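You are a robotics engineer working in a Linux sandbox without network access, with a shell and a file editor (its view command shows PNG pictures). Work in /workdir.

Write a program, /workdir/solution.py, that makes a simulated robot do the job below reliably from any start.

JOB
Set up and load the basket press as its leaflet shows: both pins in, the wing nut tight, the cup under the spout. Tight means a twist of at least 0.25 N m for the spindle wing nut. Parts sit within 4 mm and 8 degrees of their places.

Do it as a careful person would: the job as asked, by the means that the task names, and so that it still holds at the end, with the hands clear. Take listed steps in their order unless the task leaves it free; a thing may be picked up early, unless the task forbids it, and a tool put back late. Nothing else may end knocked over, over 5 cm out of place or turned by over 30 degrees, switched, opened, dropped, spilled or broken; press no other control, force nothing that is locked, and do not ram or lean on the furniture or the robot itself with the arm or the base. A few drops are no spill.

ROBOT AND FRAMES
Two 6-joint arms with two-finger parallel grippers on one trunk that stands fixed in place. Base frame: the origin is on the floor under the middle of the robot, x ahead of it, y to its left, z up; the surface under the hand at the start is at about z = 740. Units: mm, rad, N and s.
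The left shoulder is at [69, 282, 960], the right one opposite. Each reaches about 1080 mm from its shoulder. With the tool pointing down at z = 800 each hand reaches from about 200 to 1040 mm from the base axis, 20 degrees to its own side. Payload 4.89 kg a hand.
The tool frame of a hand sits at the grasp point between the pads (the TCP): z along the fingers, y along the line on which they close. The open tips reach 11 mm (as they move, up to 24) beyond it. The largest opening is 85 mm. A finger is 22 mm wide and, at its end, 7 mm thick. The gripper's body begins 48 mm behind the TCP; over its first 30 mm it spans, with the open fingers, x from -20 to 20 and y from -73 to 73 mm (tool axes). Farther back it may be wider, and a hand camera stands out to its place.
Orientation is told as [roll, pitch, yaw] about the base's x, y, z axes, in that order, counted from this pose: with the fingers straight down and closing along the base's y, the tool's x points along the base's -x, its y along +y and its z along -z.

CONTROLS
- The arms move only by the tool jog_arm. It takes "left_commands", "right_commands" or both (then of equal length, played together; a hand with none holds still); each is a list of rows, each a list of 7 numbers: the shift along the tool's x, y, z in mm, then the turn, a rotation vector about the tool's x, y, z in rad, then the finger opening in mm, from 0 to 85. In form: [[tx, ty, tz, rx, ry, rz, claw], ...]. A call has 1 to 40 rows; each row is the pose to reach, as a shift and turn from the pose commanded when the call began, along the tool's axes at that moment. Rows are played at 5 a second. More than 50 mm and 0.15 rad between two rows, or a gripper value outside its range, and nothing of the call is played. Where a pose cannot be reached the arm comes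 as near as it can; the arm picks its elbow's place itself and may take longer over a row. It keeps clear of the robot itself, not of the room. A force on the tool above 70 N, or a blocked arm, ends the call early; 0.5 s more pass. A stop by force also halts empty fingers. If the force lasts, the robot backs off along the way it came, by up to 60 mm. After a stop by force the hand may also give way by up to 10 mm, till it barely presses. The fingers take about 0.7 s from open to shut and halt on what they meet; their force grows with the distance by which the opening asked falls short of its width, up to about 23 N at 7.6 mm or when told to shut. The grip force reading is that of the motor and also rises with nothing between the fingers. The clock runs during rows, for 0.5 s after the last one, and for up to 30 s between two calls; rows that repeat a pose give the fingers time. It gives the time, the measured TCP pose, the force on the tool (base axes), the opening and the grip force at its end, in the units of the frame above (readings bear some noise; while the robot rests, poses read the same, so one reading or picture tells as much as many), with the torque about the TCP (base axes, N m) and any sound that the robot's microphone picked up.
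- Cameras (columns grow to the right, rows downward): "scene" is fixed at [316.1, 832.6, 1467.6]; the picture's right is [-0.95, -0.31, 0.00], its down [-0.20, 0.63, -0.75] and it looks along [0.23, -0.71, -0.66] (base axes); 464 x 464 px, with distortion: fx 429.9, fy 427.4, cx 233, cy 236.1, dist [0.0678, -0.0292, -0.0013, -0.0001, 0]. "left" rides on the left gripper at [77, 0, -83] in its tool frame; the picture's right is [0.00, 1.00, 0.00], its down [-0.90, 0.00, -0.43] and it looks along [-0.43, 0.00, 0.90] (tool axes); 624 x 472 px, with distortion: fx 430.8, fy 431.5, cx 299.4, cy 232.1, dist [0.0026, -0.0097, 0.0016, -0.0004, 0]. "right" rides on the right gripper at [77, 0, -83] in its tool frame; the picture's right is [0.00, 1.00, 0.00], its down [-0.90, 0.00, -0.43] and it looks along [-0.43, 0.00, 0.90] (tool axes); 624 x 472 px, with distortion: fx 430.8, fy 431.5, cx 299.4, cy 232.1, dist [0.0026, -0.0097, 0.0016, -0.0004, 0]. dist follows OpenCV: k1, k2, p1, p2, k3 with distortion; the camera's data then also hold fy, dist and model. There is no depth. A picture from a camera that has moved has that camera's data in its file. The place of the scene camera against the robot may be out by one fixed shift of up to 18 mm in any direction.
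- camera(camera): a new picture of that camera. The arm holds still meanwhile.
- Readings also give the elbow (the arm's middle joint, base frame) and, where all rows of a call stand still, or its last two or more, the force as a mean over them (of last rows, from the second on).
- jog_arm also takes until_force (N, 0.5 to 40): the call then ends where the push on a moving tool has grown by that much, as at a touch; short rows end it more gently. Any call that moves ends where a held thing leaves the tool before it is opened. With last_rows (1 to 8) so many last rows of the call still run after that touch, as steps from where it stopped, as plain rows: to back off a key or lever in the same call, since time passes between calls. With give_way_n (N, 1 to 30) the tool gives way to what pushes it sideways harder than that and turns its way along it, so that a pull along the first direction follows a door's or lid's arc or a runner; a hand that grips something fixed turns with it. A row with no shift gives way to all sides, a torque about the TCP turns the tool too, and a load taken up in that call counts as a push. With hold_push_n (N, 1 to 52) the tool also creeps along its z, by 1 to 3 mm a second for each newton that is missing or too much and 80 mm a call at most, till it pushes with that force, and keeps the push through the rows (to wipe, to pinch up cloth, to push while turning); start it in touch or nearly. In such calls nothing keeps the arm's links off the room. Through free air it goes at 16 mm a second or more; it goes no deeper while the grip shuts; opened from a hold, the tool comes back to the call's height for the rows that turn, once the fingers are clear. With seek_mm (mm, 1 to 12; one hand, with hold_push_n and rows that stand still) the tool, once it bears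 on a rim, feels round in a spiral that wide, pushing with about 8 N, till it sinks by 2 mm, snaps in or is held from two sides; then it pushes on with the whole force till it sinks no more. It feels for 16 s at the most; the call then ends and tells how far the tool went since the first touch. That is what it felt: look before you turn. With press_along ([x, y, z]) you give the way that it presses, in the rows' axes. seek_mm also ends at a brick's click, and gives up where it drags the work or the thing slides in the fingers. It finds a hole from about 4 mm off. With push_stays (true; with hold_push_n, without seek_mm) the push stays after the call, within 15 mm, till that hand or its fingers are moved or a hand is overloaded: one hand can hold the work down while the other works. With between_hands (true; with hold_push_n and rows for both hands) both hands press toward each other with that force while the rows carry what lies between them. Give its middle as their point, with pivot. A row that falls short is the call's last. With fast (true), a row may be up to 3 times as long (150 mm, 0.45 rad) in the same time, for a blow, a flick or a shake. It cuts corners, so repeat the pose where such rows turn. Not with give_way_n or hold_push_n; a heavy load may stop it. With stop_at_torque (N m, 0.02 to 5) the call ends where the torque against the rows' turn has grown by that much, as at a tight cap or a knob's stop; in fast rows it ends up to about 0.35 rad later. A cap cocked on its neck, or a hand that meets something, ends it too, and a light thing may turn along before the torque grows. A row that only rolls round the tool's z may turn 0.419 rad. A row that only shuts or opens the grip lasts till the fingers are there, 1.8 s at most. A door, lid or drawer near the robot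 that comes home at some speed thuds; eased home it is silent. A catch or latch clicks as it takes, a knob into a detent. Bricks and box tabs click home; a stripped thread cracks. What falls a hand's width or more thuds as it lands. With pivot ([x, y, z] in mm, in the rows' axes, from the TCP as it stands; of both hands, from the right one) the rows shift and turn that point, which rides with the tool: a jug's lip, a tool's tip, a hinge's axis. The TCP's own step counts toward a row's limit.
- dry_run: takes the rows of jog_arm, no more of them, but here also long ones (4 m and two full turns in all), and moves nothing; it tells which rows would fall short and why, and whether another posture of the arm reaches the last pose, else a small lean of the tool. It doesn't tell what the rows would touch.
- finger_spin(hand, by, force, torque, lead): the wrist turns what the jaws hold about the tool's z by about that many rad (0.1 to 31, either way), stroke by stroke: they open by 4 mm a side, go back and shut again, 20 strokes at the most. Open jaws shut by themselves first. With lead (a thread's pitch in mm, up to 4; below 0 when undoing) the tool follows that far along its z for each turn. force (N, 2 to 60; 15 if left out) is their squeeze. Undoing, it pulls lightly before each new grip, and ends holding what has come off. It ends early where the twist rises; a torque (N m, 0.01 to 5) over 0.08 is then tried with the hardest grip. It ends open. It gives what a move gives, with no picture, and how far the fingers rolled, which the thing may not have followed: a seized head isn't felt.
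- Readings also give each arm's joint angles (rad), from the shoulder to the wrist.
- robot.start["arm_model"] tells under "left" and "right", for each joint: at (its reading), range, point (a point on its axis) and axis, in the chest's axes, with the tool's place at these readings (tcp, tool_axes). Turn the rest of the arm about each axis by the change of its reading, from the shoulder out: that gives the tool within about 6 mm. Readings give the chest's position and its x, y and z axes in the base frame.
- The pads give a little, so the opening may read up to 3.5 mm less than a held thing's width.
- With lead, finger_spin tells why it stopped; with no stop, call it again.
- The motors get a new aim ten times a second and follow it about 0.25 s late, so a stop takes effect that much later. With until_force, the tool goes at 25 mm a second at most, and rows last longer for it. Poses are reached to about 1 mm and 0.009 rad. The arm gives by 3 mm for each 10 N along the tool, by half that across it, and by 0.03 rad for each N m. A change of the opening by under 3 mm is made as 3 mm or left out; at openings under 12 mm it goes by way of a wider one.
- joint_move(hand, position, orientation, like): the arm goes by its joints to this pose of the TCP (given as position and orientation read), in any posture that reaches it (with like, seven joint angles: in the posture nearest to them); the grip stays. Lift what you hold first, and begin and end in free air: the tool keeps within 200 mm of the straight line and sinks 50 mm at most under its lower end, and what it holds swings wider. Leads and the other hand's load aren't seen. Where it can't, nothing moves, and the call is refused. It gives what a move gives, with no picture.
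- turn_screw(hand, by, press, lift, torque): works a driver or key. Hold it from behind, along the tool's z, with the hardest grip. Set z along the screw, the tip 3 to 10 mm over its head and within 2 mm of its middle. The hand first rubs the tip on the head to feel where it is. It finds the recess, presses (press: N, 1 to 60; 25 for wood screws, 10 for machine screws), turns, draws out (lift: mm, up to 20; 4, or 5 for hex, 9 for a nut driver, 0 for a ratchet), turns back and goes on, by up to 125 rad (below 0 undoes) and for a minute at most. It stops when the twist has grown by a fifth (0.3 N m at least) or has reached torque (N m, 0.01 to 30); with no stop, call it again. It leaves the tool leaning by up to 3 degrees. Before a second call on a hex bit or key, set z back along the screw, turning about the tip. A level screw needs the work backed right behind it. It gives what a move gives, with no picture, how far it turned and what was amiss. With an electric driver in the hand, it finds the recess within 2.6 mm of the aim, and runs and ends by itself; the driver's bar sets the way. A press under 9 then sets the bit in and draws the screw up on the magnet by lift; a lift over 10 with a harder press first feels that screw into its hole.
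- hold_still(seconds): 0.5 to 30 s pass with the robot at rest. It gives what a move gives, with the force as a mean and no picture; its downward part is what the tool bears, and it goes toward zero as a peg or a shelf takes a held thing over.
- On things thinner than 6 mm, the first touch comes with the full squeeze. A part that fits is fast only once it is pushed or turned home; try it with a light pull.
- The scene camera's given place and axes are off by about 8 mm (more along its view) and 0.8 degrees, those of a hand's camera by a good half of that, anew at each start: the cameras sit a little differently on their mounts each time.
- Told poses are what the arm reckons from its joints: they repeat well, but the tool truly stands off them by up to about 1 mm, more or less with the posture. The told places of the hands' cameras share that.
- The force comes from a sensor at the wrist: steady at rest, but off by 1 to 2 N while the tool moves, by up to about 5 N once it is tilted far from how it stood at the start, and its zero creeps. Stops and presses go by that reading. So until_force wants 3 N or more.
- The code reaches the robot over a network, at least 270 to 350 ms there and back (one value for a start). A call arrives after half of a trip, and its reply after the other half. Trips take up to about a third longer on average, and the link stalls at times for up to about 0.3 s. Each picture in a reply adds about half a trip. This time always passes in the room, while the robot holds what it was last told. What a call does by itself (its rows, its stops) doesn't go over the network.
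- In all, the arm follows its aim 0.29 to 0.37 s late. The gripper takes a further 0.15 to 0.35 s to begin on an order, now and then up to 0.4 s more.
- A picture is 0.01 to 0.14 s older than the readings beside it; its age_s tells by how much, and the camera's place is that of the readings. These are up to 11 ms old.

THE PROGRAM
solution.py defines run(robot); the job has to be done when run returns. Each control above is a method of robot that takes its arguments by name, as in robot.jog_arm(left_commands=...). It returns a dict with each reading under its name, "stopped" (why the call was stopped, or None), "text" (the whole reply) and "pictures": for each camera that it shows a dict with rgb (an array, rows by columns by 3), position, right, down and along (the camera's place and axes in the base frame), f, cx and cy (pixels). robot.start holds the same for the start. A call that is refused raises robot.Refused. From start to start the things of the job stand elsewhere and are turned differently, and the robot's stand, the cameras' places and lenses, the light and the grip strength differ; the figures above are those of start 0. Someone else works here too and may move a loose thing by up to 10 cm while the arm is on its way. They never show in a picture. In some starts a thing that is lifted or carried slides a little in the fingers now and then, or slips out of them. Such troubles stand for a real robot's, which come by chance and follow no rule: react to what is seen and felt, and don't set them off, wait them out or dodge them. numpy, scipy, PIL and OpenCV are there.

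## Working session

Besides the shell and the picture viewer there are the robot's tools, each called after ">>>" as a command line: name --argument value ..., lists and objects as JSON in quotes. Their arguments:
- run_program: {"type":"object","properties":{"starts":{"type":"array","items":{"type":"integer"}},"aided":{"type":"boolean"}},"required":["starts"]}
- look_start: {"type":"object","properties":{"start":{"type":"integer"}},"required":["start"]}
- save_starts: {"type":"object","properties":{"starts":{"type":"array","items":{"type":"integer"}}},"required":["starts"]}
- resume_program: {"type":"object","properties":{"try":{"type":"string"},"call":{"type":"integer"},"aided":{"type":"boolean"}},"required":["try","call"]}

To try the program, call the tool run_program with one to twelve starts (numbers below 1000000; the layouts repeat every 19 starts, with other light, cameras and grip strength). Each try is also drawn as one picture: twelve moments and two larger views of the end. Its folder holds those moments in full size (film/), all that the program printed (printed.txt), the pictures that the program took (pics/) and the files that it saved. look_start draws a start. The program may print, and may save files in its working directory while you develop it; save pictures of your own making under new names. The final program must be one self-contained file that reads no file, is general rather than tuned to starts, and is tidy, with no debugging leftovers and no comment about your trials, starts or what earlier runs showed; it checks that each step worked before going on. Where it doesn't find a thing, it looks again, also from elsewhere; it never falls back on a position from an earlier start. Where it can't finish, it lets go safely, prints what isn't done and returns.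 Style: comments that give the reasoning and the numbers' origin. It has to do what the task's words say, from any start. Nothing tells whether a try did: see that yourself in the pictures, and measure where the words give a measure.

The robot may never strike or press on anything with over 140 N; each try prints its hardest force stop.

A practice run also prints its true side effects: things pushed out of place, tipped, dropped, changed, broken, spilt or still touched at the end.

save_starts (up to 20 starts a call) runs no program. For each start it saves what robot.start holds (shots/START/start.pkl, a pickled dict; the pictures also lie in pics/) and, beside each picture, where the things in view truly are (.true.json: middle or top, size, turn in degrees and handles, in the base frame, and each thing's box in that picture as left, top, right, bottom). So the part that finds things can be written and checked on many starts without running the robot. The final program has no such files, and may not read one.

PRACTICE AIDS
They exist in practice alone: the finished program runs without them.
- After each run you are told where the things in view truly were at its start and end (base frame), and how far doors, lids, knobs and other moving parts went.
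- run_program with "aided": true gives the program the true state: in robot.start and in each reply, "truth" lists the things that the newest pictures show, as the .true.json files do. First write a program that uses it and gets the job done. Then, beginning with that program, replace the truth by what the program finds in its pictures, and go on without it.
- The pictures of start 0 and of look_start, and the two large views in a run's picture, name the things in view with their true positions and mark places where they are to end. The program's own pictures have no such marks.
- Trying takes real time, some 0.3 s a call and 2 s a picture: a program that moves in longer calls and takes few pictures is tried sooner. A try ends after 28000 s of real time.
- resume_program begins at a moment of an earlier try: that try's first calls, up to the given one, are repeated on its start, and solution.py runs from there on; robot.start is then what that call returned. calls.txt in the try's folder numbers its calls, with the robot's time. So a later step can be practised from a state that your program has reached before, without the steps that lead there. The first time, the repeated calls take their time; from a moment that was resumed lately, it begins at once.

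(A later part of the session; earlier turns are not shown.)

```bash
cd /workdir && cat src/i_plan.py
```

```text
# --------------------------------------------------------------------------------------
# Planning: where each part goes, the ways to hold it, and the choice among them.
# --------------------------------------------------------------------------------------
HOVER = 85.0  # from this far behind a grasp, the part lies in the middle of the hand's picture
LEANS = np.radians([0, 12, -12, 24, -24, 36, -36, 48, -48])


class Grasp:
    """A way to hold a part: the tool's pose in the part's frame, and the width between the pads."""

    def __init__(self, tool, width, play, cost):
        self.tool, self.width, self.cost = tool, width, cost
        self.opening = min(WIDE, width + 2 * play)  # on the way to the part
        self.release = min(self.opening, width + 7)


def pinches(spot, axis, width, bite, cost=0.0, leans=LEANS, play=6.0, down=-UP):
    """Grasps from above that close on a spot along an axis, leaning about that axis.

    The pads' lowest corner ends bite mm under the spot; a leaning pad meets the spot near that
    corner. Spot, axis and the way down are given in the part's frame.
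    """
    frame = pose(spot)
    across = unit(np.cross(axis, down))
    frame[:3, :3] = np.c_[across, axis, np.cross(across, axis)]
    grasps = []
    for lean in leans:
        aside = 9.6 * np.sin(lean)
        depth = (bite - (11 - abs(aside)) * abs(np.sin(lean))) / np.cos(lean)
        tool = frame @ pose(turn=(0, lean, 0)) @ pose((aside, 0, depth - tip_reach(width)))
        grasps += [Grasp(tool @ flat(yaw=flip), width, play, cost + 1.5 * lean ** 2) for flip in (0, np.pi)]
    return grasps


ROUND = [level(k * np.pi / 12) for k in range(12)]
STAVE_GAPS = {k: level(k * np.pi / 10) for k in range(-4, 5)}

# The grasps with which upright parts go into the press.
# A half is held by its wall, at a gap between two staves, so that each pad lies on both.
HALF_GRASPS = [grasp for k in range(-3, 4) for bite, cost in ((12, 0), (6, 0.5))
               for grasp in pinches(56.3 * STAVE_GAPS[k] + (HALF_HEIGHT - 9) * UP, STAVE_GAPS[k],
                                    7.5, bite, cost + 0.06 * k * k, LEANS[:7], play=7)]
GRASPS = {
    BLACK_HALF: HALF_GRASPS,
    SILVER_HALF: HALF_GRASPS,
    # Bags and boards are held across, beside the notch, where the inner finger clears the spindle.
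    MASH_BAG: [grasp for y in (-26, -22, 22, 26)
               for grasp in pinches((24.5, y, BAG_HEIGHT - 12), X, 46, 9, 0.1 * (abs(y) - 22), play=8)],
    HALF_MOON: [grasp for y in (-26, -22, 22, 26) for grasp in pinches((25, y, 8), X, 48, 6, 0.1 * (abs(y) - 22))],
    PRESS_BLOCK: pinches((0, 0, 15), X, 73.4, 7) + [
        grasp for x in (-24, 0, 24) for grasp in pinches((x, 0, 16), Y, 21.4, 8, 0.3 + abs(x) / 50)],
    THRUST_PLATE: [grasp for axis in ROUND for grasp in pinches((0, 0, 16), axis, 32, 5.5)],
    WING_NUT: pinches((0, 0, 13), Y, 28.4, 8) + pinches((0, 0, 14), X, 59.2, 7, 0.5),
    # Held near the pads' edge, the cup goes under the spout with 7 mm more room for the hand.
    MUST_CUP: [grasp for axis in ROUND for grasp in pinches((0, 0, 30), axis, 47, 8)] + [
        grasp for axis in ROUND for side in (-7, 7)
        for grasp in pinches(30 * UP + side * np.cross(UP, axis), axis, 47, 10, 1.5, leans=(0.08 * np.sign(side),))],
    # A pin lies flat and has to stand: the hand's leans before and after add up to a right angle.
    BASKET_PIN: pinches((0, 0, 10), Y, 14, 5.5, down=X,
                        leans=np.radians([0, 10, -10, 20, -20, 27, -27, 34, -34, 45, -45, 54, -54])),
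}
# An easel is held in the middle of its panel's top edge, between the struts.
EASEL_GRASPS = pinches((146, 256, 0), level(-np.pi / 6), 3, 18, play=14, down=-level(np.pi / 3))

# All the lines on which a part can be pinched at all, as (spot, axis, width): for one that is
# hemmed in or has fallen over.
HALF_LINES = ([(56.3 * axis + z * UP, axis, 7.5) for axis in STAVE_GAPS.values() for z in (7, 36, 65)]
              + [(56.3 * axis + 36 * UP, UP, 71.6) for axis in STAVE_GAPS.values()])
LINES = {
    BLACK_HALF: HALF_LINES,
    SILVER_HALF: HALF_LINES,
    MASH_BAG: [((24.5, y, z), X, 48) for y in (-22, 0, 22) for z in (13, 26, 39)]
    + [((x, y, 26), UP, BAG_HEIGHT) for x, y in ((16, 0), (34, 0), (22, -25), (22, 25))],
    HALF_MOON: [((25, y, 7), level(turn), 50) for y in (-12, 0, 12) for turn in (-0.3, 0, 0.3)]
    + [((x, y, 7), UP, BOARD_HEIGHT) for x, y in ((17, 0), (40, 0), (12, -30), (12, 30))],
    PRESS_BLOCK: [((0, 0, 13), X, 73.4)] + [((x, 0, 13), axis, width) for x in (-28, 0, 28)
                                            for axis, width in ((Y, 21.4), (UP, BLOCK_HEIGHT))],
    THRUST_PLATE: [((0, 0, z), axis, width) for axis in ROUND for z, width in ((16, 32), (4.5, 67.8))]
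    + [(side * 28 * axis + 4 * UP, UP, 8.2) for axis in ROUND[::2] for side in (-1, 1)],
    WING_NUT: [((0, 0, 11), axis, 28.4) for axis in ROUND[4:9]] + [((0, 0, 14), X, 59.2), ((0, 0, 11), UP, 22)]
    + [((x, 0, 14), Y, 7.6) for x in (-27, 27)],
    MUST_CUP: [((0, 0, z), axis, width) for axis in ROUND for z, width in ((12, 44), (30, 47))] + [((0, 0, 21), UP, 41.5)],
    BASKET_PIN: [((0, 0, z), level(np.pi / 2 + turn), width) for turn in (-0.2, 0, 0.2)
                 for z, width in ((22, 14), (10, 14), (-2, 14), (-14, 5.8), (-26, 5.8))]
    + [((0, y, -7), UP, PIN_SHAFT + PIN_HEAD) for y in (-6, 0, 6)],
}


def spare_grasps(thing, table):
    """Grasps on all of a thing's lines that are level enough as it lies now."""
    down, grasps = -thing.pose[2, :3], []
    for (spot, axis, width), play in itertools.product(LINES[thing.kind], (5.5, 3.2)):
        slope = abs(down @ axis)
        # The lower finger's outer edge stays 1.3 mm over the table.
        room = apply(thing.pose, spot)[2] - table - 1.3 - (width / 2 + play + 7) * slope
        for bite in {min(room, 9.0), min(room, 4.0)}:
            if slope < 0.6 and bite > 1.5:
                grasps += pinches(spot, axis, width, bite, 0.1 * (15 - bite - play) + slope, play=play, down=down)
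    return grasps


class Place:
    """Where a part belongs, in the press's frame.

    mouth: the height from which on the part has to be well lined up.
    above: the height from which it comes straight down.
    drop: the fingers do not fit into the basket beside this part, so they let go at its rim.
    entry: the part comes down that far to the side of its place and then moves in.
    thread: the part is let go that far above its place, and then screwed down.
    """

    def __init__(self, name, kind, T, mouth, above=SPINDLE_TOP + 18, drop=False, entry=(0, 0, 0), thread=0.0):
        self.name, self.kind, self.pose, self.mouth, self.above = name, kind, T, mouth, above
        self.drop, self.entry, self.thread = drop, np.array(entry, float), thread
        self.free_turn = kind is BASKET_PIN or kind is WING_NUT or not kind.repeats
        count = 24 if self.free_turn else kind.repeats
        self.variants = [T @ flat(z=thread, yaw=2 * np.pi * k / count) for k in range(count)]
        self.thing, self.done = None, False

    def error(self, T):
        """How far the middle of a part at T is from its place (mm), and how far it is turned (rad)."""
        D, middle = inv(self.pose) @ T, self.kind.shape.middle
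        turn = 0.0 if self.free_turn else wrap(yaw_of(D), 2 * np.pi / self.kind.repeats)
        return np.linalg.norm(apply(D, middle) - middle), np.hypot(turn, tilt_of(D))


BOARD_LEVEL = FLOOR + BAG_HEIGHT
BLOCK_LEVEL = BOARD_LEVEL + BOARD_HEIGHT
PLATE_LEVEL = BLOCK_LEVEL + BLOCK_HEIGHT
NUT_LEVEL = PLATE_LEVEL + PLATE_HEIGHT
FIRST_TURN = 1.5  # the nut is turned this far onto the thread before it is let go


def leaflet():
    """The leaflet's steps in their order. The back of the press is its side away from the spout."""
    sides = (("back", 0), ("front", np.pi))
    return [
        Place("black-hooped half", BLACK_HALF, flat(z=FLOOR), FLOOR + 3),
        # The halves meet with hardly a gap, and the tray leaves 8 mm round them.
        Place("silver-hooped half", SILVER_HALF, flat(z=FLOOR, yaw=np.pi), FLOOR + 3, entry=(-4, 0, 0)),
        *(Place(f"{name} pin", BASKET_PIN, flat(0, y, FLOOR + SILVER_LUG_TOP), FLOOR + SILVER_LUG_TOP)
          for name, y in (("first", -POST_Y), ("second", POST_Y))),
        *(Place(f"{name} mash bag", MASH_BAG, flat(z=FLOOR, yaw=yaw), RIM, drop=True) for name, yaw in sides),
        *(Place(f"{name} board", HALF_MOON, flat(z=BOARD_LEVEL, yaw=yaw), RIM, drop=True) for name, yaw in sides),
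        *(Place(f"{name} block", PRESS_BLOCK, flat(0, y, BLOCK_LEVEL), RIM) for name, y in (("first", 20), ("second", -20))),
        Place("thrust plate", THRUST_PLATE, flat(z=PLATE_LEVEL), SPINDLE_TOP),
        Place("wing nut", WING_NUT, flat(z=NUT_LEVEL), SPINDLE_TOP, thread=SPINDLE_TOP - 4 - NUT_LEVEL),
        # The spout overhangs the cup's rim by 9 mm.
        Place("cup", MUST_CUP, flat(CUP_X, 0, CUP_LEVEL), CUP_LEVEL, above=82, entry=(-15, 0, 0))]


def tightness(room):
    """What a clearance costs: nothing from 8 mm on, and under 1 mm it will not do."""
    return np.inf if room < 1 else max(0.0, 8 - room) ** 2 / 16


def strain(arm, T):
    """What a posture costs: a nearly straight elbow or a wrist near its end leaves no way to correct."""
    joints = arm.kinematics.solve(T, arm.world.slack)
    if joints is None:
        return np.inf
    return 2 * max(0.0, 0.7 - joints[2]) + max(0.0, abs(joints[5]) - 2.4) + max(0.0, abs(joints[4] - np.pi / 2) - 0.7)


def slant_of(T):
    """How far the z axis of a tool or camera is from pointing straight down."""
    return np.pi - tilt_of(T)


def taking_cost(arm, thing, grasp):
    """The cost of taking a thing where it lies."""
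    tool = thing.pose @ grasp.tool
    cost = strain(arm, tool) + 2 * max(0.0, slant_of(tool @ arm.mount) - 0.5) ** 2  # steep views measure best
    cost += 2 * arm.world.failed.count(grasp)
    for T, opening, ignore in ((tool, grasp.opening, ()), (tool, grasp.width, (thing,)),
                               (tool @ flat(z=-25), grasp.opening, ()), (tool @ flat(z=-55), grasp.opening, ()),
                               (tool @ flat(z=-HOVER), WIDE, ()), (shifted(tool, 40 * UP), grasp.width, (thing,)),
                               (shifted(tool, 100 * UP), grasp.width, (thing,))):
        if cost < np.inf:
            cost += tightness(arm.room(T, opening, ignore) + 3 * (T is not tool))
    return cost


def release_pose(world, place, target, hold, width):
    """The pose at which a part is let go that lies at hold in the tool's frame."""
    if place is None or not place.drop:
        return target
    tips = apply(target @ inv(hold), gripper_balls(round(width))[:, :3])[:, 2].min()
    return shifted(target, max(0.0, world.press.pose[2, 3] + RIM + 1.5 - tips) * UP)


def giving_cost(arm, thing, grasp, target, place=None):
    """The cost of bringing a thing down to a pose, in the press or on the table."""
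    world = arm.world
    tool = release_pose(world, place, target, inv(grasp.tool), grasp.width) @ grasp.tool
    ignore = [thing]
    if place and place.drop:
        ignore += [other for other in world.things if other.place and other.kind in HALVES]
    rise = max(60.0, world.table + place.above + 2 - target[2, 3]) if place else 100.0
    cost = strain(arm, tool) + 0.03 * (tool[2, 3] - (target @ grasp.tool)[2, 3])
    stations = [shifted(tool, height * UP) for height in (0, 25, rise)]
    if place and place.kind is BASKET_PIN:
        # From some 28 degrees off the pin's axis the camera sees the point past the head, and
        # sees it shift against the hole whichever way.
        sight = unit((tool @ arm.mount)[:3, 3] - target[:3, 3])
        cost += 8 * (np.arccos(sight[2]) - 0.5) ** 2
    if place and place.entry.any():
        stations += [shifted(T, world.press.pose[:3, :3] @ place.entry) for T in stations]
    if place and place.thread:
        stations += [target @ flat(z=z, yaw=-turn) @ grasp.tool
                  for z, turn in ((0, FIRST_TURN / 2), (0, FIRST_TURN), (60, FIRST_TURN))]
    for T in stations:
        if cost < np.inf:
            cost += tightness(arm.room(T, grasp.release, ignore) + 3 * (T[2, 3] > tool[2, 3] + 1))
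    return cost


def fingertips(spots):
    """Tool poses in which the shut fingertips bear on one of these spots from above, upright or leaning."""
    return [flat(*spot, heading) @ TOOL_DOWN @ pose(turn=(0, lean, 0)) @ pose((11 * np.sign(lean), 0, -tip_reach(0)))
            for spot in spots for heading in np.arange(24) * np.pi / 12 for lean in np.arange(-7, 8) * 0.13]


def touching_cost(arm, thing, T, shifts=()):
    """The cost of coming down on a thing with the shut fingertips, and of sliding it through some shifts."""
    cost = strain(arm, T)
    for shift in (0 * UP, 35 * UP, 70 * UP, *shifts):
        if cost < np.inf:
            cost += tightness(arm.room(shifted(T, shift), 0, [thing]))
    return cost


def cheapest(options, best=(np.inf, None)):
    """The (cost, choice) that costs least, of (least cost, choice, function that gives the rest)."""
    for least, choice, rest in sorted(options, key=lambda option: option[0]):
        if least < best[0]:
            best = min(best, (least + rest(), choice), key=lambda pair: pair[0])
    return best


def usable(holds, cost_of):
    """The (cost, arm, grasp) that can be done, the cheapest first."""
    costs = [(grasp.cost + cost_of(arm, grasp), arm, grasp) for arm, grasp in holds]
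    return sorted((entry for entry in costs if entry[0] < np.inf), key=lambda entry: entry[0])


def easel_hold(arms, easel, goal):
    """The (arm, grasp) with which an easel is best slid to a pose, or None."""
    start, costs = easel.pose, []
    for easel.pose in (goal, start):
        costs.append([grasp.cost + taking_cost(arm, easel, grasp) for arm in arms for grasp in EASEL_GRASPS])
    costs = np.sum(costs, axis=0)
    return list(itertools.product(arms, EASEL_GRASPS))[costs.argmin()] if costs.min() < np.inf else None


def hands_apart(first, second):
    """Whether a second hand can come to a part that the first one holds, and the first one leave."""
    stations = [(0, first.opening, 0, second.opening), (0, first.width, 0, second.width),
                (0, first.width, 25, second.opening), (0, first.width, 50, WIDE), (0, first.width, HOVER, WIDE),
                (25, first.opening, 0, second.width), (50, first.opening, 0, second.width)]
    # The fingers' points lie 5 mm apart, so less than that may already be a touch.
    return all(ball_gap(moved(first.tool @ flat(z=-back), gripper_balls(round(opening))),
                        moved(second.tool @ flat(z=-away), gripper_balls(round(other)))) > 6
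               for back, opening, away, other in stations)


def meeting_pose(giver, thing, first, second):
    """A pose of the thing in the air at which both arms can hold it, or None."""
    taker = giver.other

    def rest(T):
        stations = [(giver, T @ first.tool @ flat(z=-back)) for back in (0, 60)]
        stations += [(taker, T @ second.tool @ flat(z=-back)) for back in (0, HOVER)]
        if min(arm.room(tool, WIDE, [thing]) for arm, tool in stations) < 20:
            return np.inf
        joints = [arm.kinematics.solve(tool) for arm, tool in stations]
        near = min(ball_gap(np.vstack(giver.kinematics.balls(joints[0])), taker.body(joints[2])),
                   ball_gap(np.vstack(taker.kinematics.balls(joints[2])), giver.body(joints[0])))
        return 0.0 if near > 25 else np.inf

    rng = np.random.default_rng(2)
    poses = [pose(rng.uniform((420, -200, 180), (700, 200, 400)) + giver.world.table * UP, turn)
             for turn in Rotation.random(1500, 3).as_rotvec()]
    return cheapest((strain(giver, T @ first.tool) + strain(taker, T @ second.tool) + slant_of(T @ second.tool) / 4,
                     T, functools.partial(rest, T)) for T in poses)[1]


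class Plans:
    """The ways to get a thing to a place or nearer to it. Each gives its (cost, details)."""

    def __init__(self, arms, thing, place, spots):
        self.arms, self.thing, self.place, self.spots = arms, thing, place, spots
        self.world = arms[0].world
        self.targets = [self.world.press.pose @ variant for variant in place.variants]
        self.holds = list(itertools.product(arms, GRASPS[thing.kind]))

    def takings(self):
        spare = itertools.product(self.arms, spare_grasps(self.thing, self.world.table))
        return usable([*self.holds, *spare], lambda arm, grasp: taking_cost(arm, self.thing, grasp))

    def givings(self):
        return usable(self.holds, lambda arm, grasp: min(giving_cost(arm, self.thing, grasp, T, self.place)
                                                         for T in self.targets))

    def onward_cost(self, T, options):
        """What the cheapest of some (cost, arm, grasp) would cost if the thing lay at T."""
        start, self.thing.pose = self.thing.pose, T
        cost = cheapest((cost, arm, functools.partial(taking_cost, arm, self.thing, grasp))
                        for cost, arm, grasp in options)[0]
        self.thing.pose = start
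        return cost

    def direct(self):
        """In one go: (arm, grasp, target, place)."""
        thing, place, best = self.thing, self.place, (np.inf, None)
        for arm, grasp in sorted(self.holds, key=lambda hold: hold[1].cost):
            if grasp.cost < best[0]:
                cost = grasp.cost + taking_cost(arm, thing, grasp)
                best = cheapest(((cost, (arm, grasp, T, place), functools.partial(giving_cost, arm, thing, grasp, T, place))
                                 for T in self.targets), best)
        return best

    def way_round(self):
        """Lay it down upright where a direct move can follow: (arm, grasp, spot)."""
        firsts = [entry for entry in self.takings if slant_of(self.thing.kind.rest @ entry[2].tool) < 1.0]
        best = (np.inf, None)
        for T in self.spots if firsts and self.givings else ():
            cost, details = cheapest((cost, (arm, grasp, T), functools.partial(giving_cost, arm, self.thing, grasp, T))
                                     for cost, arm, grasp in firsts)
            if cost + self.givings[0][0] < best[0]:
                best = min(best, (cost + self.onward_cost(T, self.givings), details), key=lambda pair: pair[0])
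            if best[0] < firsts[0][0] + self.givings[0][0] + 1.5:
                break
        return best[0] + 0.5, best[1]

    def hand_over(self):
        """Set a fallen part upright by passing it to the other hand: (arm, grasp, other's grasp, pose)."""
        kind = self.thing.kind
        seconds = sorted((grasp for grasp in GRASPS[kind] if slant_of(kind.rest @ grasp.tool) < 0.5),
                         key=lambda grasp: grasp.cost)
        for cost, arm, first in [] if kind.upright(self.thing.pose) else self.takings[:60]:
            for second in itertools.islice((grasp for grasp in seconds if hands_apart(first, grasp)), 2):
                T = meeting_pose(arm, self.thing, first, second)
                if T is not None:
                    return cost + 6, (arm, first, second, T)
        return np.inf, None

    def drag(self):
        """Slide a low part under the shut fingertips to where it can be grasped: (arm, touch, shift)."""
        thing, world = self.thing, self.world
        top = apply(thing.pose, thing.shape.corners)[:, 2].max()
        if top > world.table + 30:  # a taller one would tip over
            return np.inf, None
        # The tips may press anywhere well within its outline.
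        spots = thing.middle + [(0, 0, 0), *(30 * level(k * np.pi / 6) for k in range(12))]
        spots = spots[(thing.shape.distance(apply(inv(thing.pose), spots)) < -4) | (np.arange(13) == 0)]
        starts = [(touching_cost(arm, thing, T) + slant_of(T), arm, T)
                  for T in fingertips([(x, y, top) for x, y, _ in spots]) for arm in self.arms]
        starts = [(cost, arm, T) for cost, arm, T in starts if cost < np.inf and arm.room(T @ flat(z=-HOVER), WIDE) > 3]
        holds = [(grasp.cost, arm, grasp) for arm, grasp in self.holds]
        margin = min(8, world.clearance(moved(thing.pose, thing.balls()), [thing]) - 1)
        for distance, heading in itertools.product((40, 80, 120, 160, 200), np.arange(24) * np.pi / 12):
            way = np.linspace(0, distance, distance // 20 + 1)[1:, None] * level(heading)
            swept = np.vstack([moved(shifted(thing.pose, shift), thing.balls()) for shift in way])
            if starts and world.clearance(swept, [thing]) > margin and world.bare_room(swept[:, :3]).min() > 0:
                cost = self.onward_cost(shifted(thing.pose, way[-1]), holds)
                if cost < 3:
                    cost, details = cheapest((least, (arm, inv(thing.pose) @ T, way[-1]),
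                                              functools.partial(touching_cost, arm, thing, T, way))
                                             for least, arm, T in starts)
                    if details:
                        return cost + 8, details
        return np.inf, None

    def make_way(self):
        """Slide an easel aside that keeps the arms from the thing: (easel, its new pose)."""
        world, options = self.world, []
        holds = [(grasp.cost, arm, grasp) for arm, grasp in self.holds]

        def rest(easel, goal):
            start, easel.pose = easel.pose, goal
            cost = self.onward_cost(self.thing.pose, holds)
            easel.pose = start
            return cost if cost < 4 and easel_hold(self.arms, easel, goal) else np.inf

        for easel in [thing for thing in world.things if thing.shape is EASEL and thing not in world.failed]:
            for x, y, turn in itertools.product((-100, -60, 0, 60, 100), (-70, 0, 70), (-0.3, 0, 0.3)):
                way = steps(easel.pose, easel.pose @ inv(EASEL_REST) @ flat(x, y, yaw=turn) @ EASEL_REST, 15)
                swept = np.vstack([moved(T, easel.balls()) for T in way])
                # Close round the easel, the floor plan shows only its shade.
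                beyond = (swept[:, 2] < world.table + 30) & (EASEL.distance(apply(inv(easel.pose), swept[:, :3])) > 30)
                if world.clearance(swept, [easel]) > 8 and (world.bare_room(swept[beyond]) > 0).all():
                    options.append((10 + np.hypot(x, y) / 100 + abs(turn), (easel, way[-1]),
                                    functools.partial(rest, easel, way[-1])))
        return cheapest(options)
```

```bash
cd /workdir && for s in 113; do grep -v "\] fit\|\] find" runs/035_start$s/trace.txt | cut -c1-220 | head -90; done; cat dev/wrap.py | head -150
```

```text
[26 53s] calibrate 12 sup 0.77 [633.91 -40.44 739.98] [0. 0. 0.03] [(([ 0.47, 1.51, -2.41]), ([ 0.41, -0.46, -0.65, 0.59, 0.18, 0.22])), (([ 1.87, -2.07, -0.7 ]), ([ 1.17, 0.16, 0.77, -0.92, 1.05, 0.08]))]
[49 144s] calibrate 22 sup 0.76 [634.33 -40.2 740.07] [0. 0. 0.03] [(([ 0.51, 1.73, -1.57]), ([-0.38, -1.79, -0.2 , 0.6 , -0.34, 0.2 ])), (([ 0.75, -0.82, -0.13]), ([ 1.13, 0.43, -0.82, -1.01, -0.11, 0.04]))]
[55 195s] climb pin 3v 2249 spots score 0.21 [636.59 676.64 746.95] (1.5s)
[55 195s] climb pin 3v 1 spots score 0.20 [640.34 674.87 755.14] (1.3s)
[55 195s] climb pin 3v 2249 spots score 0.22 [637.96 676.48 750.76] (1.4s)
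[55 195s] climb pin 3v 1 spots score 0.21 [638.42 675.32 754.03] (1.4s)
[55 195s] identify pin q 0.22 [635.65 675.8 746.97] tilt 90 (6.5s)
[55 195s] examine pin [635.01 660.11 764.72] missing 1 last [ 408. -129.86 739.77] [ 0. 0. 106.79] ERR [-1. 0.1 -0.2] TRUE [409.0, -130.0, 753.0] yaw -163.0 tilt 0 (8.2s)
[62 226s] climb pin 3v 2079 spots score 0.16 [ 889.8 -512.29 766.95] (1.3s)
[62 226s] climb pin 3v 1 spots score 0.16 [ 889.21 -512.29 765.48] (1.2s)
[62 226s] climb pin 3v 2079 spots score 0.16 [ 889.48 -512.01 767.07] (1.2s)
[62 226s] climb pin 3v 1 spots score 0.16 [ 889.93 -512.74 765.64] (1.2s)
[62 226s] identify pin q 0.16 [ 890.48 -514.94 763.43] tilt 159 (5.8s)
[62 226s] examine pin [ 873.74 -514.13 746.97] missing 1 last [ 408. -129.86 739.77] [ 0. 0. 106.79] ERR [-1. 0.1 -0.2] TRUE [409.0, -130.0, 753.0] yaw -163.0 tilt 0 (6.6s)
[68 254s] jog_arm left 19 {} [640.2 699.5 874.2] F [-2.6 -2.9 4.3] T [-0.13 0.04 0.37] op 85.2 0.2 stopped in row 18 (left hand): the force on the tool passed its limit
[70 258s] climb pin 3v 1811 spots score 0.21 [636.34 675.68 750.09] (1.2s)
[70 258s] climb pin 3v 1 spots score 0.19 [625.84 653.52 761.97] (1.1s)
[70 258s] climb pin 3v 1811 spots score 0.21 [615.33 654.27 746.98] (1.2s)
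[70 258s] climb pin 3v 1 spots score 0.17 [625.14 653.15 765.23] (1.2s)
[70 258s] identify pin q 0.24 [615.56 654.48 746.97] tilt 90 (5.4s)
[70 258s] examine pin [634.99 640.38 764.72] missing 1 last [ 408. -129.86 739.77] [ 0. 0. 106.79] ERR [-1. 0.1 -0.2] TRUE [409.0, -130.0, 753.0] yaw -163.0 tilt 0 (6.5s)
[70 258s] survey [(([876., -65., 873.]), 2), (([ 571., -660., 873.]), -180), (([875., 749., 873.]), 0)] (100.9s)
[71 265s] ===== 0 black-hooped half real 591s
[71 265s] choose black-hooped half: bring at [709. 190. 776.] left w7.5 cost 1.15 lean 36 G [ 51.1 -24.91 83.47] [-124.46 -90.43 -40.44] (2.5s)
[73 271s] see_again [709.26 189.88 775.85] (0.1s)
[78 281s] see_hold [709.44 189.3 866.71] slide [0.27 1.01 0.12] [ 0.72 -0.56 1.74] (0.2s)
[78 281s] take opening 7.2 squeeze 32.6 force [-0.6 0.2 -1.4] (0.4s)
[80 289s] see_hold [658.12 -40.61 989.24] slide [ 0.01 -0.2 -0.13] [ 0.88 -0.88 1.84] (0.2s)
[83 297s] see_hold [660.21 -39.82 848.89] slide [-0.01 -0.11 -0.1 ] [ 1.02 -0.67 1.93] (0.2s)
[85 301s] jog_arm left 7 {'until_force': 4} [686.6 -64.8 888.4] F [ 1. -0.3 1.2] T [-0.08 0.11 0.09] op 7.2 33.6 stopped in row 6 (left hand): the force on the tool changed by as much
[85 301s] touch_down 0.95 force [ 1. -0.3 1.2] (0.0s)
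[85 301s] seat black-hooped half True (0.0s)
[89 307s] measure black-hooped half [ 0.69 0.01 -0.02] [-0.02 0.07 0.19] err 0.7mm 0.2deg (0.3s)
[89 307s] sits black-hooped half True (0.3s)
[90 309s] ===== 1 silver-hooped half real 639s
[90 309s] choose silver-hooped half: bring at [588. 135. 776.] left w7.5 cost 1.15 lean 36 G [55.99 9.88 83.47] [ -87.21 -120.03 -28.33] (2.8s)
[92 315s] see_again [588.65 135.4 775.85] (0.1s)
[97 325s] see_hold [587.57 134.83 867.11] slide [ 0.31 -0.16 -0.74] [ 0.21 -0.28 2.09] (0.1s)
[97 325s] take opening 7.6 squeeze 32.4 force [ 0.3 -1. -0.8] (0.3s)
[99 333s] see_hold [603.74 -40.62 988.27] slide [ 0.18 1.08 -0.89] [ 0.39 -0.51 2.29] (0.1s)
[102 341s] see_hold [604.23 -39.82 849.36] slide [ 0.01 1.59 -1. ] [ 0.44 -0.47 2.28] (0.1s)
[106 348s] jog_arm left 4 {'until_force': 4} [579.7 -50.6 887.8] F [-0.5 0.9 -0.4] T [-0.14 -0.12 0.04] op 7.6 32.9 stopped in row 4 (left hand): the force on the tool changed by as much
[106 348s] touch_down 1.00 force [-0.5 0.9 -0.4] (0.0s)
[106 348s] seat silver-hooped half True (0.0s)
[110 354s] measure silver-hooped half [-0.41 0.34 0.18] [-0.08 0.03 -0.13] err 0.5mm 0.2deg (0.3s)
[110 354s] sits silver-hooped half True (0.3s)
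[111 356s] ===== 2 first pin real 685s
[111 356s] choose first pin: move_over at [ 685. -320. 747.] right w14 cost 0.46 lean 12 G [-20.87 0. 24.4 ] [ 0. 102. -0.] (2.9s)
[116 372s] see_again [ 684.36 -320.67 746.92] ERR [-0.6 -0.7 -0.1] TRUE [685.0, -320.0, 747.0] yaw -168.0 tilt 90 (0.1s)
[121 383s] see_hold [ 683.81 -320.97 837.5 ] slide [ 0.88 0.41 -0.1 ] [-0.04 -0.72 -0.37] ERR [-0.2 -1. -0.5] TRUE [684.0, -320.0, 838.0] yaw -168.0 tilt 90 (0.1s)
[121 383s] take opening 13.6 squeeze 32.3 force [ 0. 0.3 -0.5] (0.5s)
[123 390s] see_hold [570.03 158.05 827.35] slide [ 0.35 -0.8 -0.49] [ 0.52 -0.58 -1.39] ERR [-2. 0. 0.3] TRUE [572.0, 158.0, 827.0] yaw 91.0 tilt 91 (0.1s)
[125 396s] jog_arm right 8 {'until_force': 4} [603.5 160.2 767.8] F [0.9 0.7 0.9] T [-0.08 0.1 0.03] op 13.6 32.3 stopped in row 8 (right hand): the force on the tool changed by as muc
[125 396s] touch_down 0.46 force [0.9 0.7 0.9] (0.0s)
[127 400s] choose first pin: bring at [570. 160. 747.] right w14 cost 0.05 lean 10 G [-20.76 0. 11.97] [137.89 0. 115.7 ] (0.5s)
[131 410s] see_again [570.65 157.47 746.88] ERR [-1.4 -0.5 -0.1] TRUE [572.0, 158.0, 747.0] yaw 89.0 tilt 90 (0.1s)
[136 420s] see_hold [570.53 156.2 837.5 ] slide [-0.24 0.88 -0.26] [-0.28 -0.92 0.18] ERR [-1.5 0.2 -0.5] TRUE [572.0, 156.0, 838.0] yaw 90.0 tilt 90 (0.1s)
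[136 420s] take opening 14.0 squeeze 32.8 force [ 0.6 0.8 -0.6] (0.3s)
[138 429s] see_hold [ 633.79 -118.07 980.11] slide [-0.52 -0.63 -0.39] [-0.16 -0.59 0.48] ERR [-0.2 -0.1 -0.9] TRUE [634.0, -118.0, 981.0] yaw -103.0 tilt 0 (0.1s)
[138 429s] measure silver-hooped half [-0.59 0.38 0.18] [-0.08 0.02 -0.12] err 0.7mm 0.1deg (0.2s)
[141 435s] see_hold [ 634.54 -117.55 896.7 ] slide [-0.05 -1.19 -0.17] [-0.09 -1.2 0.34] ERR [-0.5 -0.5 -1.3] TRUE [635.0, -117.0, 898.0] yaw -104.0 tilt 0 (0.1s)
[141 435s] measure black-hooped half [0.8 0.03 0.12] [0. 0.06 0.28] err 0.9mm 0.3deg (0.3s)
[141 435s] measure silver-hooped half [-0.32 0.45 0.21] [-0.07 -0.06 -0.08] err 0.6mm 0.1deg (0.3s)
[143 445s] jog_arm right 35 {'until_force': 7} [ 650.2 -131.8 880.6] F [2. 0.8 1.4] T [-0.06 -0.02 0.27] op 14.0 32.7 stopped in row 31 (right hand): the force on the tool changed by as mu
[143 445s] thread_pin True left 2.1 force [2. 0.8 1.4] (0.0s)
[143 445s] seat first pin True (0.0s)
[147 451s] measure first pin [ 0.57 -0.37 -0.07] [ 0.03 -0.01 135.01] err 0.7mm 0.0deg ERR [-1.1 -0.6 -0.9] TRUE [636.0, -117.0, 860.0] yaw -105.0 tilt 0 (0.2s)
[147 451s] sits first pin True (0.2s)
[148 453s] ===== 3 second pin real 774s
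[175 525s] climb pin 3v 2055 spots score 0.19 [635.68 675.86 749.58] (1.2s)
[175 525s] climb pin 3v 1 spots score 0.20 [616.53 654.1 748.21] (1.1s)
[175 525s] climb pin 3v 2055 spots score 0.19 [635.72 675.86 748.97] (1.1s)
[175 525s] climb pin 3v 1 spots score 0.20 [616.45 654.25 747.59] (1.2s)
[175 525s] identify pin q 0.22 [615.34 654.51 746.97] tilt 90 (5.5s)
[175 525s] examine pin [615.42 654.32 746.97] missing 1 last [ 408. -129.86 739.77] [ 0. 0. 106.79] ERR [-1. 0.1 -0.2] TRUE [409.0, -130.0, 753.0] yaw -163.0 tilt 0 (6.3s)
[181 545s] climb pin 3v 1844 spots score 0.20 [594.94 690.43 775.17] (1.2s)
[181 545s] climb pin 3v 1 spots score 0.18 [636.75 680.84 747.55] (1.2s)
[181 545s] climb pin 3v 1844 spots score 0.19 [615.19 654.91 747.27] (1.3s)
[181 545s] climb pin 3v 1 spots score 0.19 [636.59 678.88 746.91] (1.3s)
[181 545s] identify pin q 0.19 [615.63 655.45 746.97] tilt 90 (5.8s)
[181 545s] examine pin [635.17 676.07 746.97] missing 1 last [ 408. -129.86 739.77] [ 0. 0. 106.79] ERR [-1. 0.1 -0.2] TRUE [409.0, -130.0, 753.0] yaw -163.0 tilt 0 (6.5s)
[188 576s] climb pin 3v 1928 spots score 0.31 [523.3 -99.99 745.38] (1.3s)
[188 576s] climb pin 3v 1 spots score 0.22 [ 521.82 -109.61 757.48] (1.3s)
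[188 576s] climb pin 3v 1928 spots score 0.32 [ 524.14 -100.76 747.9 ] (1.3s)
[188 576s] climb pin 3v 1 spots score 0.23 [ 517.33 -120.69 749.3 ] (1.3s)
[188 576s] identify pin q 0.37 [ 524.1 -101.88 747.9 ] tilt 94 (6.1s)
[188 576s] examine pin [ 495.03 -134.52 764.72] missing 0 last [523.97 -94.55 747.39] [-73.02 71.7 68.08] ERR [-111.9 15.1 -112.1] TRUE [636.0, -117.0, 860.0] yaw -105.0 tilt 0 (7.3s)
[188 576s] search pin (27.2s)
[188 576s] PRINT second pin: no grasp was found for the pin
[200 629s] see_again [444.91 198.78 766.07] ERR [-0.1 -2.2 0.1] TRUE [445.0, 201.0, 766.0] yaw -37.0 tilt 0 (0.1s)


# ---------------- development wrapper (never part of the final file) ----------------
import pickle, time as _time, traceback, base64, zlib, os
np.set_printoptions(precision=2, suppress=True, linewidth=200)
LOG = []; TRUTH = {}; STATE = dict(calls=0, clock=0)
class Spy:
    def __init__(s, r): s.r = r; s.start = r.start; s.Refused = r.Refused
    def __getattr__(s, name):
        def call(**k):
            rep = getattr(s.r, name)(**k); STATE['calls'] += 1
            STATE['clock'] = rep.get('clock', STATE['clock'])
            if rep.get('truth') is not None and name == 'camera': TRUTH['now'] = rep['truth']
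            entry = (name, k, {a: b for a, b in rep.items() if a != 'text' or rep.get('stopped')})
            if KEEP: pickle.dump(entry, STREAM); STREAM.flush()
            LOG.append((name, k, {a: b for a, b in entry[2].items() if a != 'pictures'})); del LOG[:-20]
            if name != 'camera':
                side = 'left' if 'left_commands' in k or k.get('hand') == 'left' else 'right'
                snd = [l for l in rep['text'].splitlines() if 'sound' in l.lower() or 'heard' in l.lower()]
                if rep['stopped'] or snd or VERBOSE:
                    say('   ', name, side, len(k.get(side + '_commands', ())), {a: b for a, b in k.items() if 'commands' not in a}, np.array(rep[side + '_position']), 'F', np.array(rep[side + '_force']), 'T', np.array(rep[side + '_wrist_torque']), 'op', rep[side + '_opening'], rep[side + '_grasp_force'], (rep['stopped'] or '')[:70], *snd)
            return rep
        return call
STREAM = open('log.stream', 'wb')
_print = print; TRACE = open('trace.txt', 'w')
def say(*a): _print(' '.join(' '.join(map(str, (f"[{STATE['calls']} {STATE['clock']:.0f}s]", *a))).replace('np.float64', '').replace('array', '').split()), file=TRACE, flush=True)
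def print(*a): _print(*a); say('PRINT', *a)
def brief(T): return f"{T[:3,3]} {np.degrees(turn_of(T))}"
NAMES = {id(k.shape): k.name for k in STOCK}; NAMES[id(PRESS)] = 'press'; NAMES[id(EASEL)] = 'easel'
FITS = []; QUIET = [False]
_fit = fit
def fit(shape, guess, views, spread, others=(), axes=None):
    T, s = _fit(shape, guess, views, spread, others, axes)
    if views and not QUIET[0] and not (shape is NUT and s < 0.5 and len(others)):
        say('  fit', NAMES.get(id(shape)), f'{len(views)}v sup {s:.2f} moved', apply(T, shape.middle) - apply(guess, shape.middle), np.degrees(turn_of(T @ inv(guess))))
        v = views[0]; im = np.clip(v.image, 0, 255).astype(np.uint8)[..., ::-1].copy()
        pts = apply(T, shape.points[shape.seen_from(apply(inv(T), v.eye))]); pts = pts[v.shows(pts, others)]
        for p in np.rint(v.project(pts)).astype(int): im[p[1], p[0]] = (0, 255, 0)
        cv2.imwrite(f"fit_{STATE['calls']:03d}_{len(FITS):03d}_{NAMES.get(id(shape),'x').split()[-1]}.png", im); FITS.append(1)
    return T, s
def quiet(cls, name):
    f = getattr(cls, name)
    def g(*a, **k):
        old = QUIET[0]; QUIET[0] = True
        try: return f(*a, **k)
        finally: QUIET[0] = old
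    setattr(cls, name, g)
quiet(Bench, 'survey'); quiet(Hunt, 'identify'); quiet(Chart, 'find')
_calibrate = calibrate
def calibrate(press, views, reaches):
    P, s = _calibrate(press, views, reaches)
    say('calibrate', len(views), f'sup {s:.2f}', brief(P), [(l.offset[:3, 3], l.zeros * 1000) for l in dict.fromkeys(v.lens for v in views)])
    return P, s
_find = Chart.find
def find(self, kind, *a):
    r = _find(self, kind, *a); say('  find', kind.name, [(round(q, 2), apply(T, kind.shape.middle).round(), round(np.degrees(tilt_of(T)))) for q, T in r[:3]]); return r
Chart.find = find
def traced(cls, name, show):
    f = getattr(cls, name, None)
    if f is None: return
    def g(*a, **k):
        t = _time.process_time(); r = f(*a, **k); say(name, show(a, r), f'({_time.process_time()-t:.1f}s)'); return r
    setattr(cls, name, g)
traced(Job, 'slide_easel', lambda a, r: f"now {a[1].pose[:3,3]} goal {a[2][:3,3]} {gap(a[1].pose, a[2])}")
traced(Job, 'choose', lambda a, r: f"{a[1].name}: {r[0].__name__} at {r[1].middle.round()} {getattr(r[2][0], 'side', '')} " + (f"w{r[2][1].width} cost {r[2][1].cost:.2f} lean {np.degrees(slant_of(r[1].pose@r[2][1].tool)):.0f} G {brief(r[2][1].tool)}" if isinstance(r[2][1], Grasp) else f"{r[2][-1]}"))
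traced(Job, 'take', lambda a, r: f"opening {a[1].opening} squeeze {a[1].squeeze} force {a[1].force}")
traced(Job, 'touch_down', lambda a, r: f"{r:.2f} force {a[1].force}")
def truth_of(thing):
    key = thing.kind.name.split()[-1] if 'hooped' not in thing.kind.name else thing.kind.name.split()[0]
    c = [t for t in TRUTH.get('now', []) if key in t['name'].replace('-', ' ').split() and ('pin block' not in t['name'])]
    if not c: return ''
    t = min(c, key=lambda t: np.linalg.norm(thing.middle - t['centre'])); return f"ERR {(thing.middle - t['centre']).round(1)} TRUE {t['centre']} yaw {t['yaw']} tilt {t['tilt']}"
traced(Job, 'measure', lambda a, r: f"{a[1].name} {brief(inv(a[1].pose) @ r)} err {a[1].error(r)[0]:.1f}mm {np.degrees(a[1].error(r)[1]):.1f}deg " + truth_of(a[1].thing))
traced(Job, 'sits', lambda a, r: f"{a[1].name} {r}")
traced(Job, 'seat', lambda a, r: f"{a[2].name} {r}")
traced(Job, 'see_again', lambda a, r: f"{a[1].middle} " + truth_of(a[1]))
traced(Job, 'see_hold', lambda a, r: f"{a[1].held.middle} slide {brief(a[1].hold @ a[1].grasp.tool)} " + truth_of(a[1].held))
traced(Job, 'thread_pin', lambda a, r: f"{r} left {a[1].tool[2,3]-a[2][2,3]:.1f} force {a[1].force}")
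traced(Job, 'review', lambda a, r: f"{a[1]}")
traced(Job, 'examine', lambda a, r: f'{a[1].name} {apply(a[2], a[1].shape.middle)} missing {a[0].missing(a[1])} last {brief(a[0].world.things[-1].pose)} ' + (truth_of(a[0].world.things[-1]) if a[0].world.things[-1].kind else ''))
traced(Hunt, 'identify', lambda a, r: f'{a[0].kind.name} q {r[0]:.2f} {apply(r[1], a[0].kind.shape.middle)} tilt {np.degrees(tilt_of(r[1])):.0f}')
traced(Hunt, 'climb', lambda a, r: f'{a[0].kind.name} {len(a[0].views)}v {len(a[1])} spots score {r[0]:.2f} {apply(r[1], a[0].kind.shape.middle)}')
traced(Job, 'search', lambda a, r: f"{a[1].name}")
traced(Wrench, 'pull_tight', lambda a, r: f'{r} level {a[0].level:.1f} ' + str([l[2][a[0].arm.side + '_wrist_torque'][2] for l in LOG[-14:]]))
traced(Job, 'put_aside', lambda a, r: "")
traced(Bench, 'survey', lambda a, r: [(t.middle.round(), round(np.degrees(yaw_of(t.pose @ inv(EASEL_REST))))) for t in a[0].world.things if t.shape is EASEL])
def dump_state(job):
    kinds = list(STOCK); w = job.world
    return dict(table=w.table, things=[(kinds.index(t.kind) if t.kind else 'P' if t.shape is PRESS else 'E', t.pose, t.margin, job.places.index(t.place) if t.place else None) for t in w.things],
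                lens=[(vars(a.lens), a.mount) for a in job.arms], plan=[x.astype(np.float32) for x in w.floor_plan], calls=STATE['calls'], start={k: v for k, v in job.arms[0].robot.start.items() if k in ('arm_model', 'chest position', 'chest axes')})
def load_state(job, S):
    kinds = list(STOCK); w = job.world; w.table = S['table']; w.unseen = 0; w.things = []
    for k, T, m, p in S['things']:
        t = Thing(PRESS if k == 'P' else EASEL if k == 'E' else kinds[k].shape, T, None if isinstance(k, str) else kinds[k], m)
        if p is not None: t.place = job.places[p]; job.places[p].thing = t; t.place.done = True
        w.things.append(t)
    w.press = w.things[0]; w.floor_plan = S['plan']; STATE['calls'] = S['calls']
    for a, (l, mount) in zip(job.arms, S['lens']): vars(a.lens).update(l); a.mount = mount
_run = run
def run(robot):
    robot = Spy(robot); t0 = _time.time(); pickle.dump(robot.start, STREAM)
    class Stop(BaseException): pass
    _fill, _survey = Job.fill, Job.survey
    def fill(job, place, *a):
        k = job.places.index(place)
        if k < FIRST: return
        if k > LAST: raise Stop
        job.arms[0].send([job.arms[0].aim])
        pickle.dump(dump_state(job), open(f'state{k}.pkl', 'wb')); say('=====', k, place.name, f'real {_time.time()-t0:.0f}s')
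        return _fill(job, place, *a)
    Job.fill = fill
    if RESUME:
        S = pickle.loads(zlib.decompress(base64.b64decode(RESUME)))
        pic = dict(rgb=np.zeros((8, 8, 3)), f=1, cx=0, cy=0, right=(1, 0, 0), down=(0, 1, 0), along=(0, 0, 1), position=(0, 0, 0))
        robot.start = {**robot.start, **S['start'], 'pictures': dict(left=pic, right=pic)}
        Job.survey = lambda job: load_state(job, S)
    try: _run(robot)
    except Stop: pass
    except Exception: print(traceback.format_exc()[-1500:])
    finally:
traced(Job, 'slide', lambda a, r: f"{a[1].side} shift {a[4]} lean {np.degrees(slant_of(a[3])):.0f}")
```

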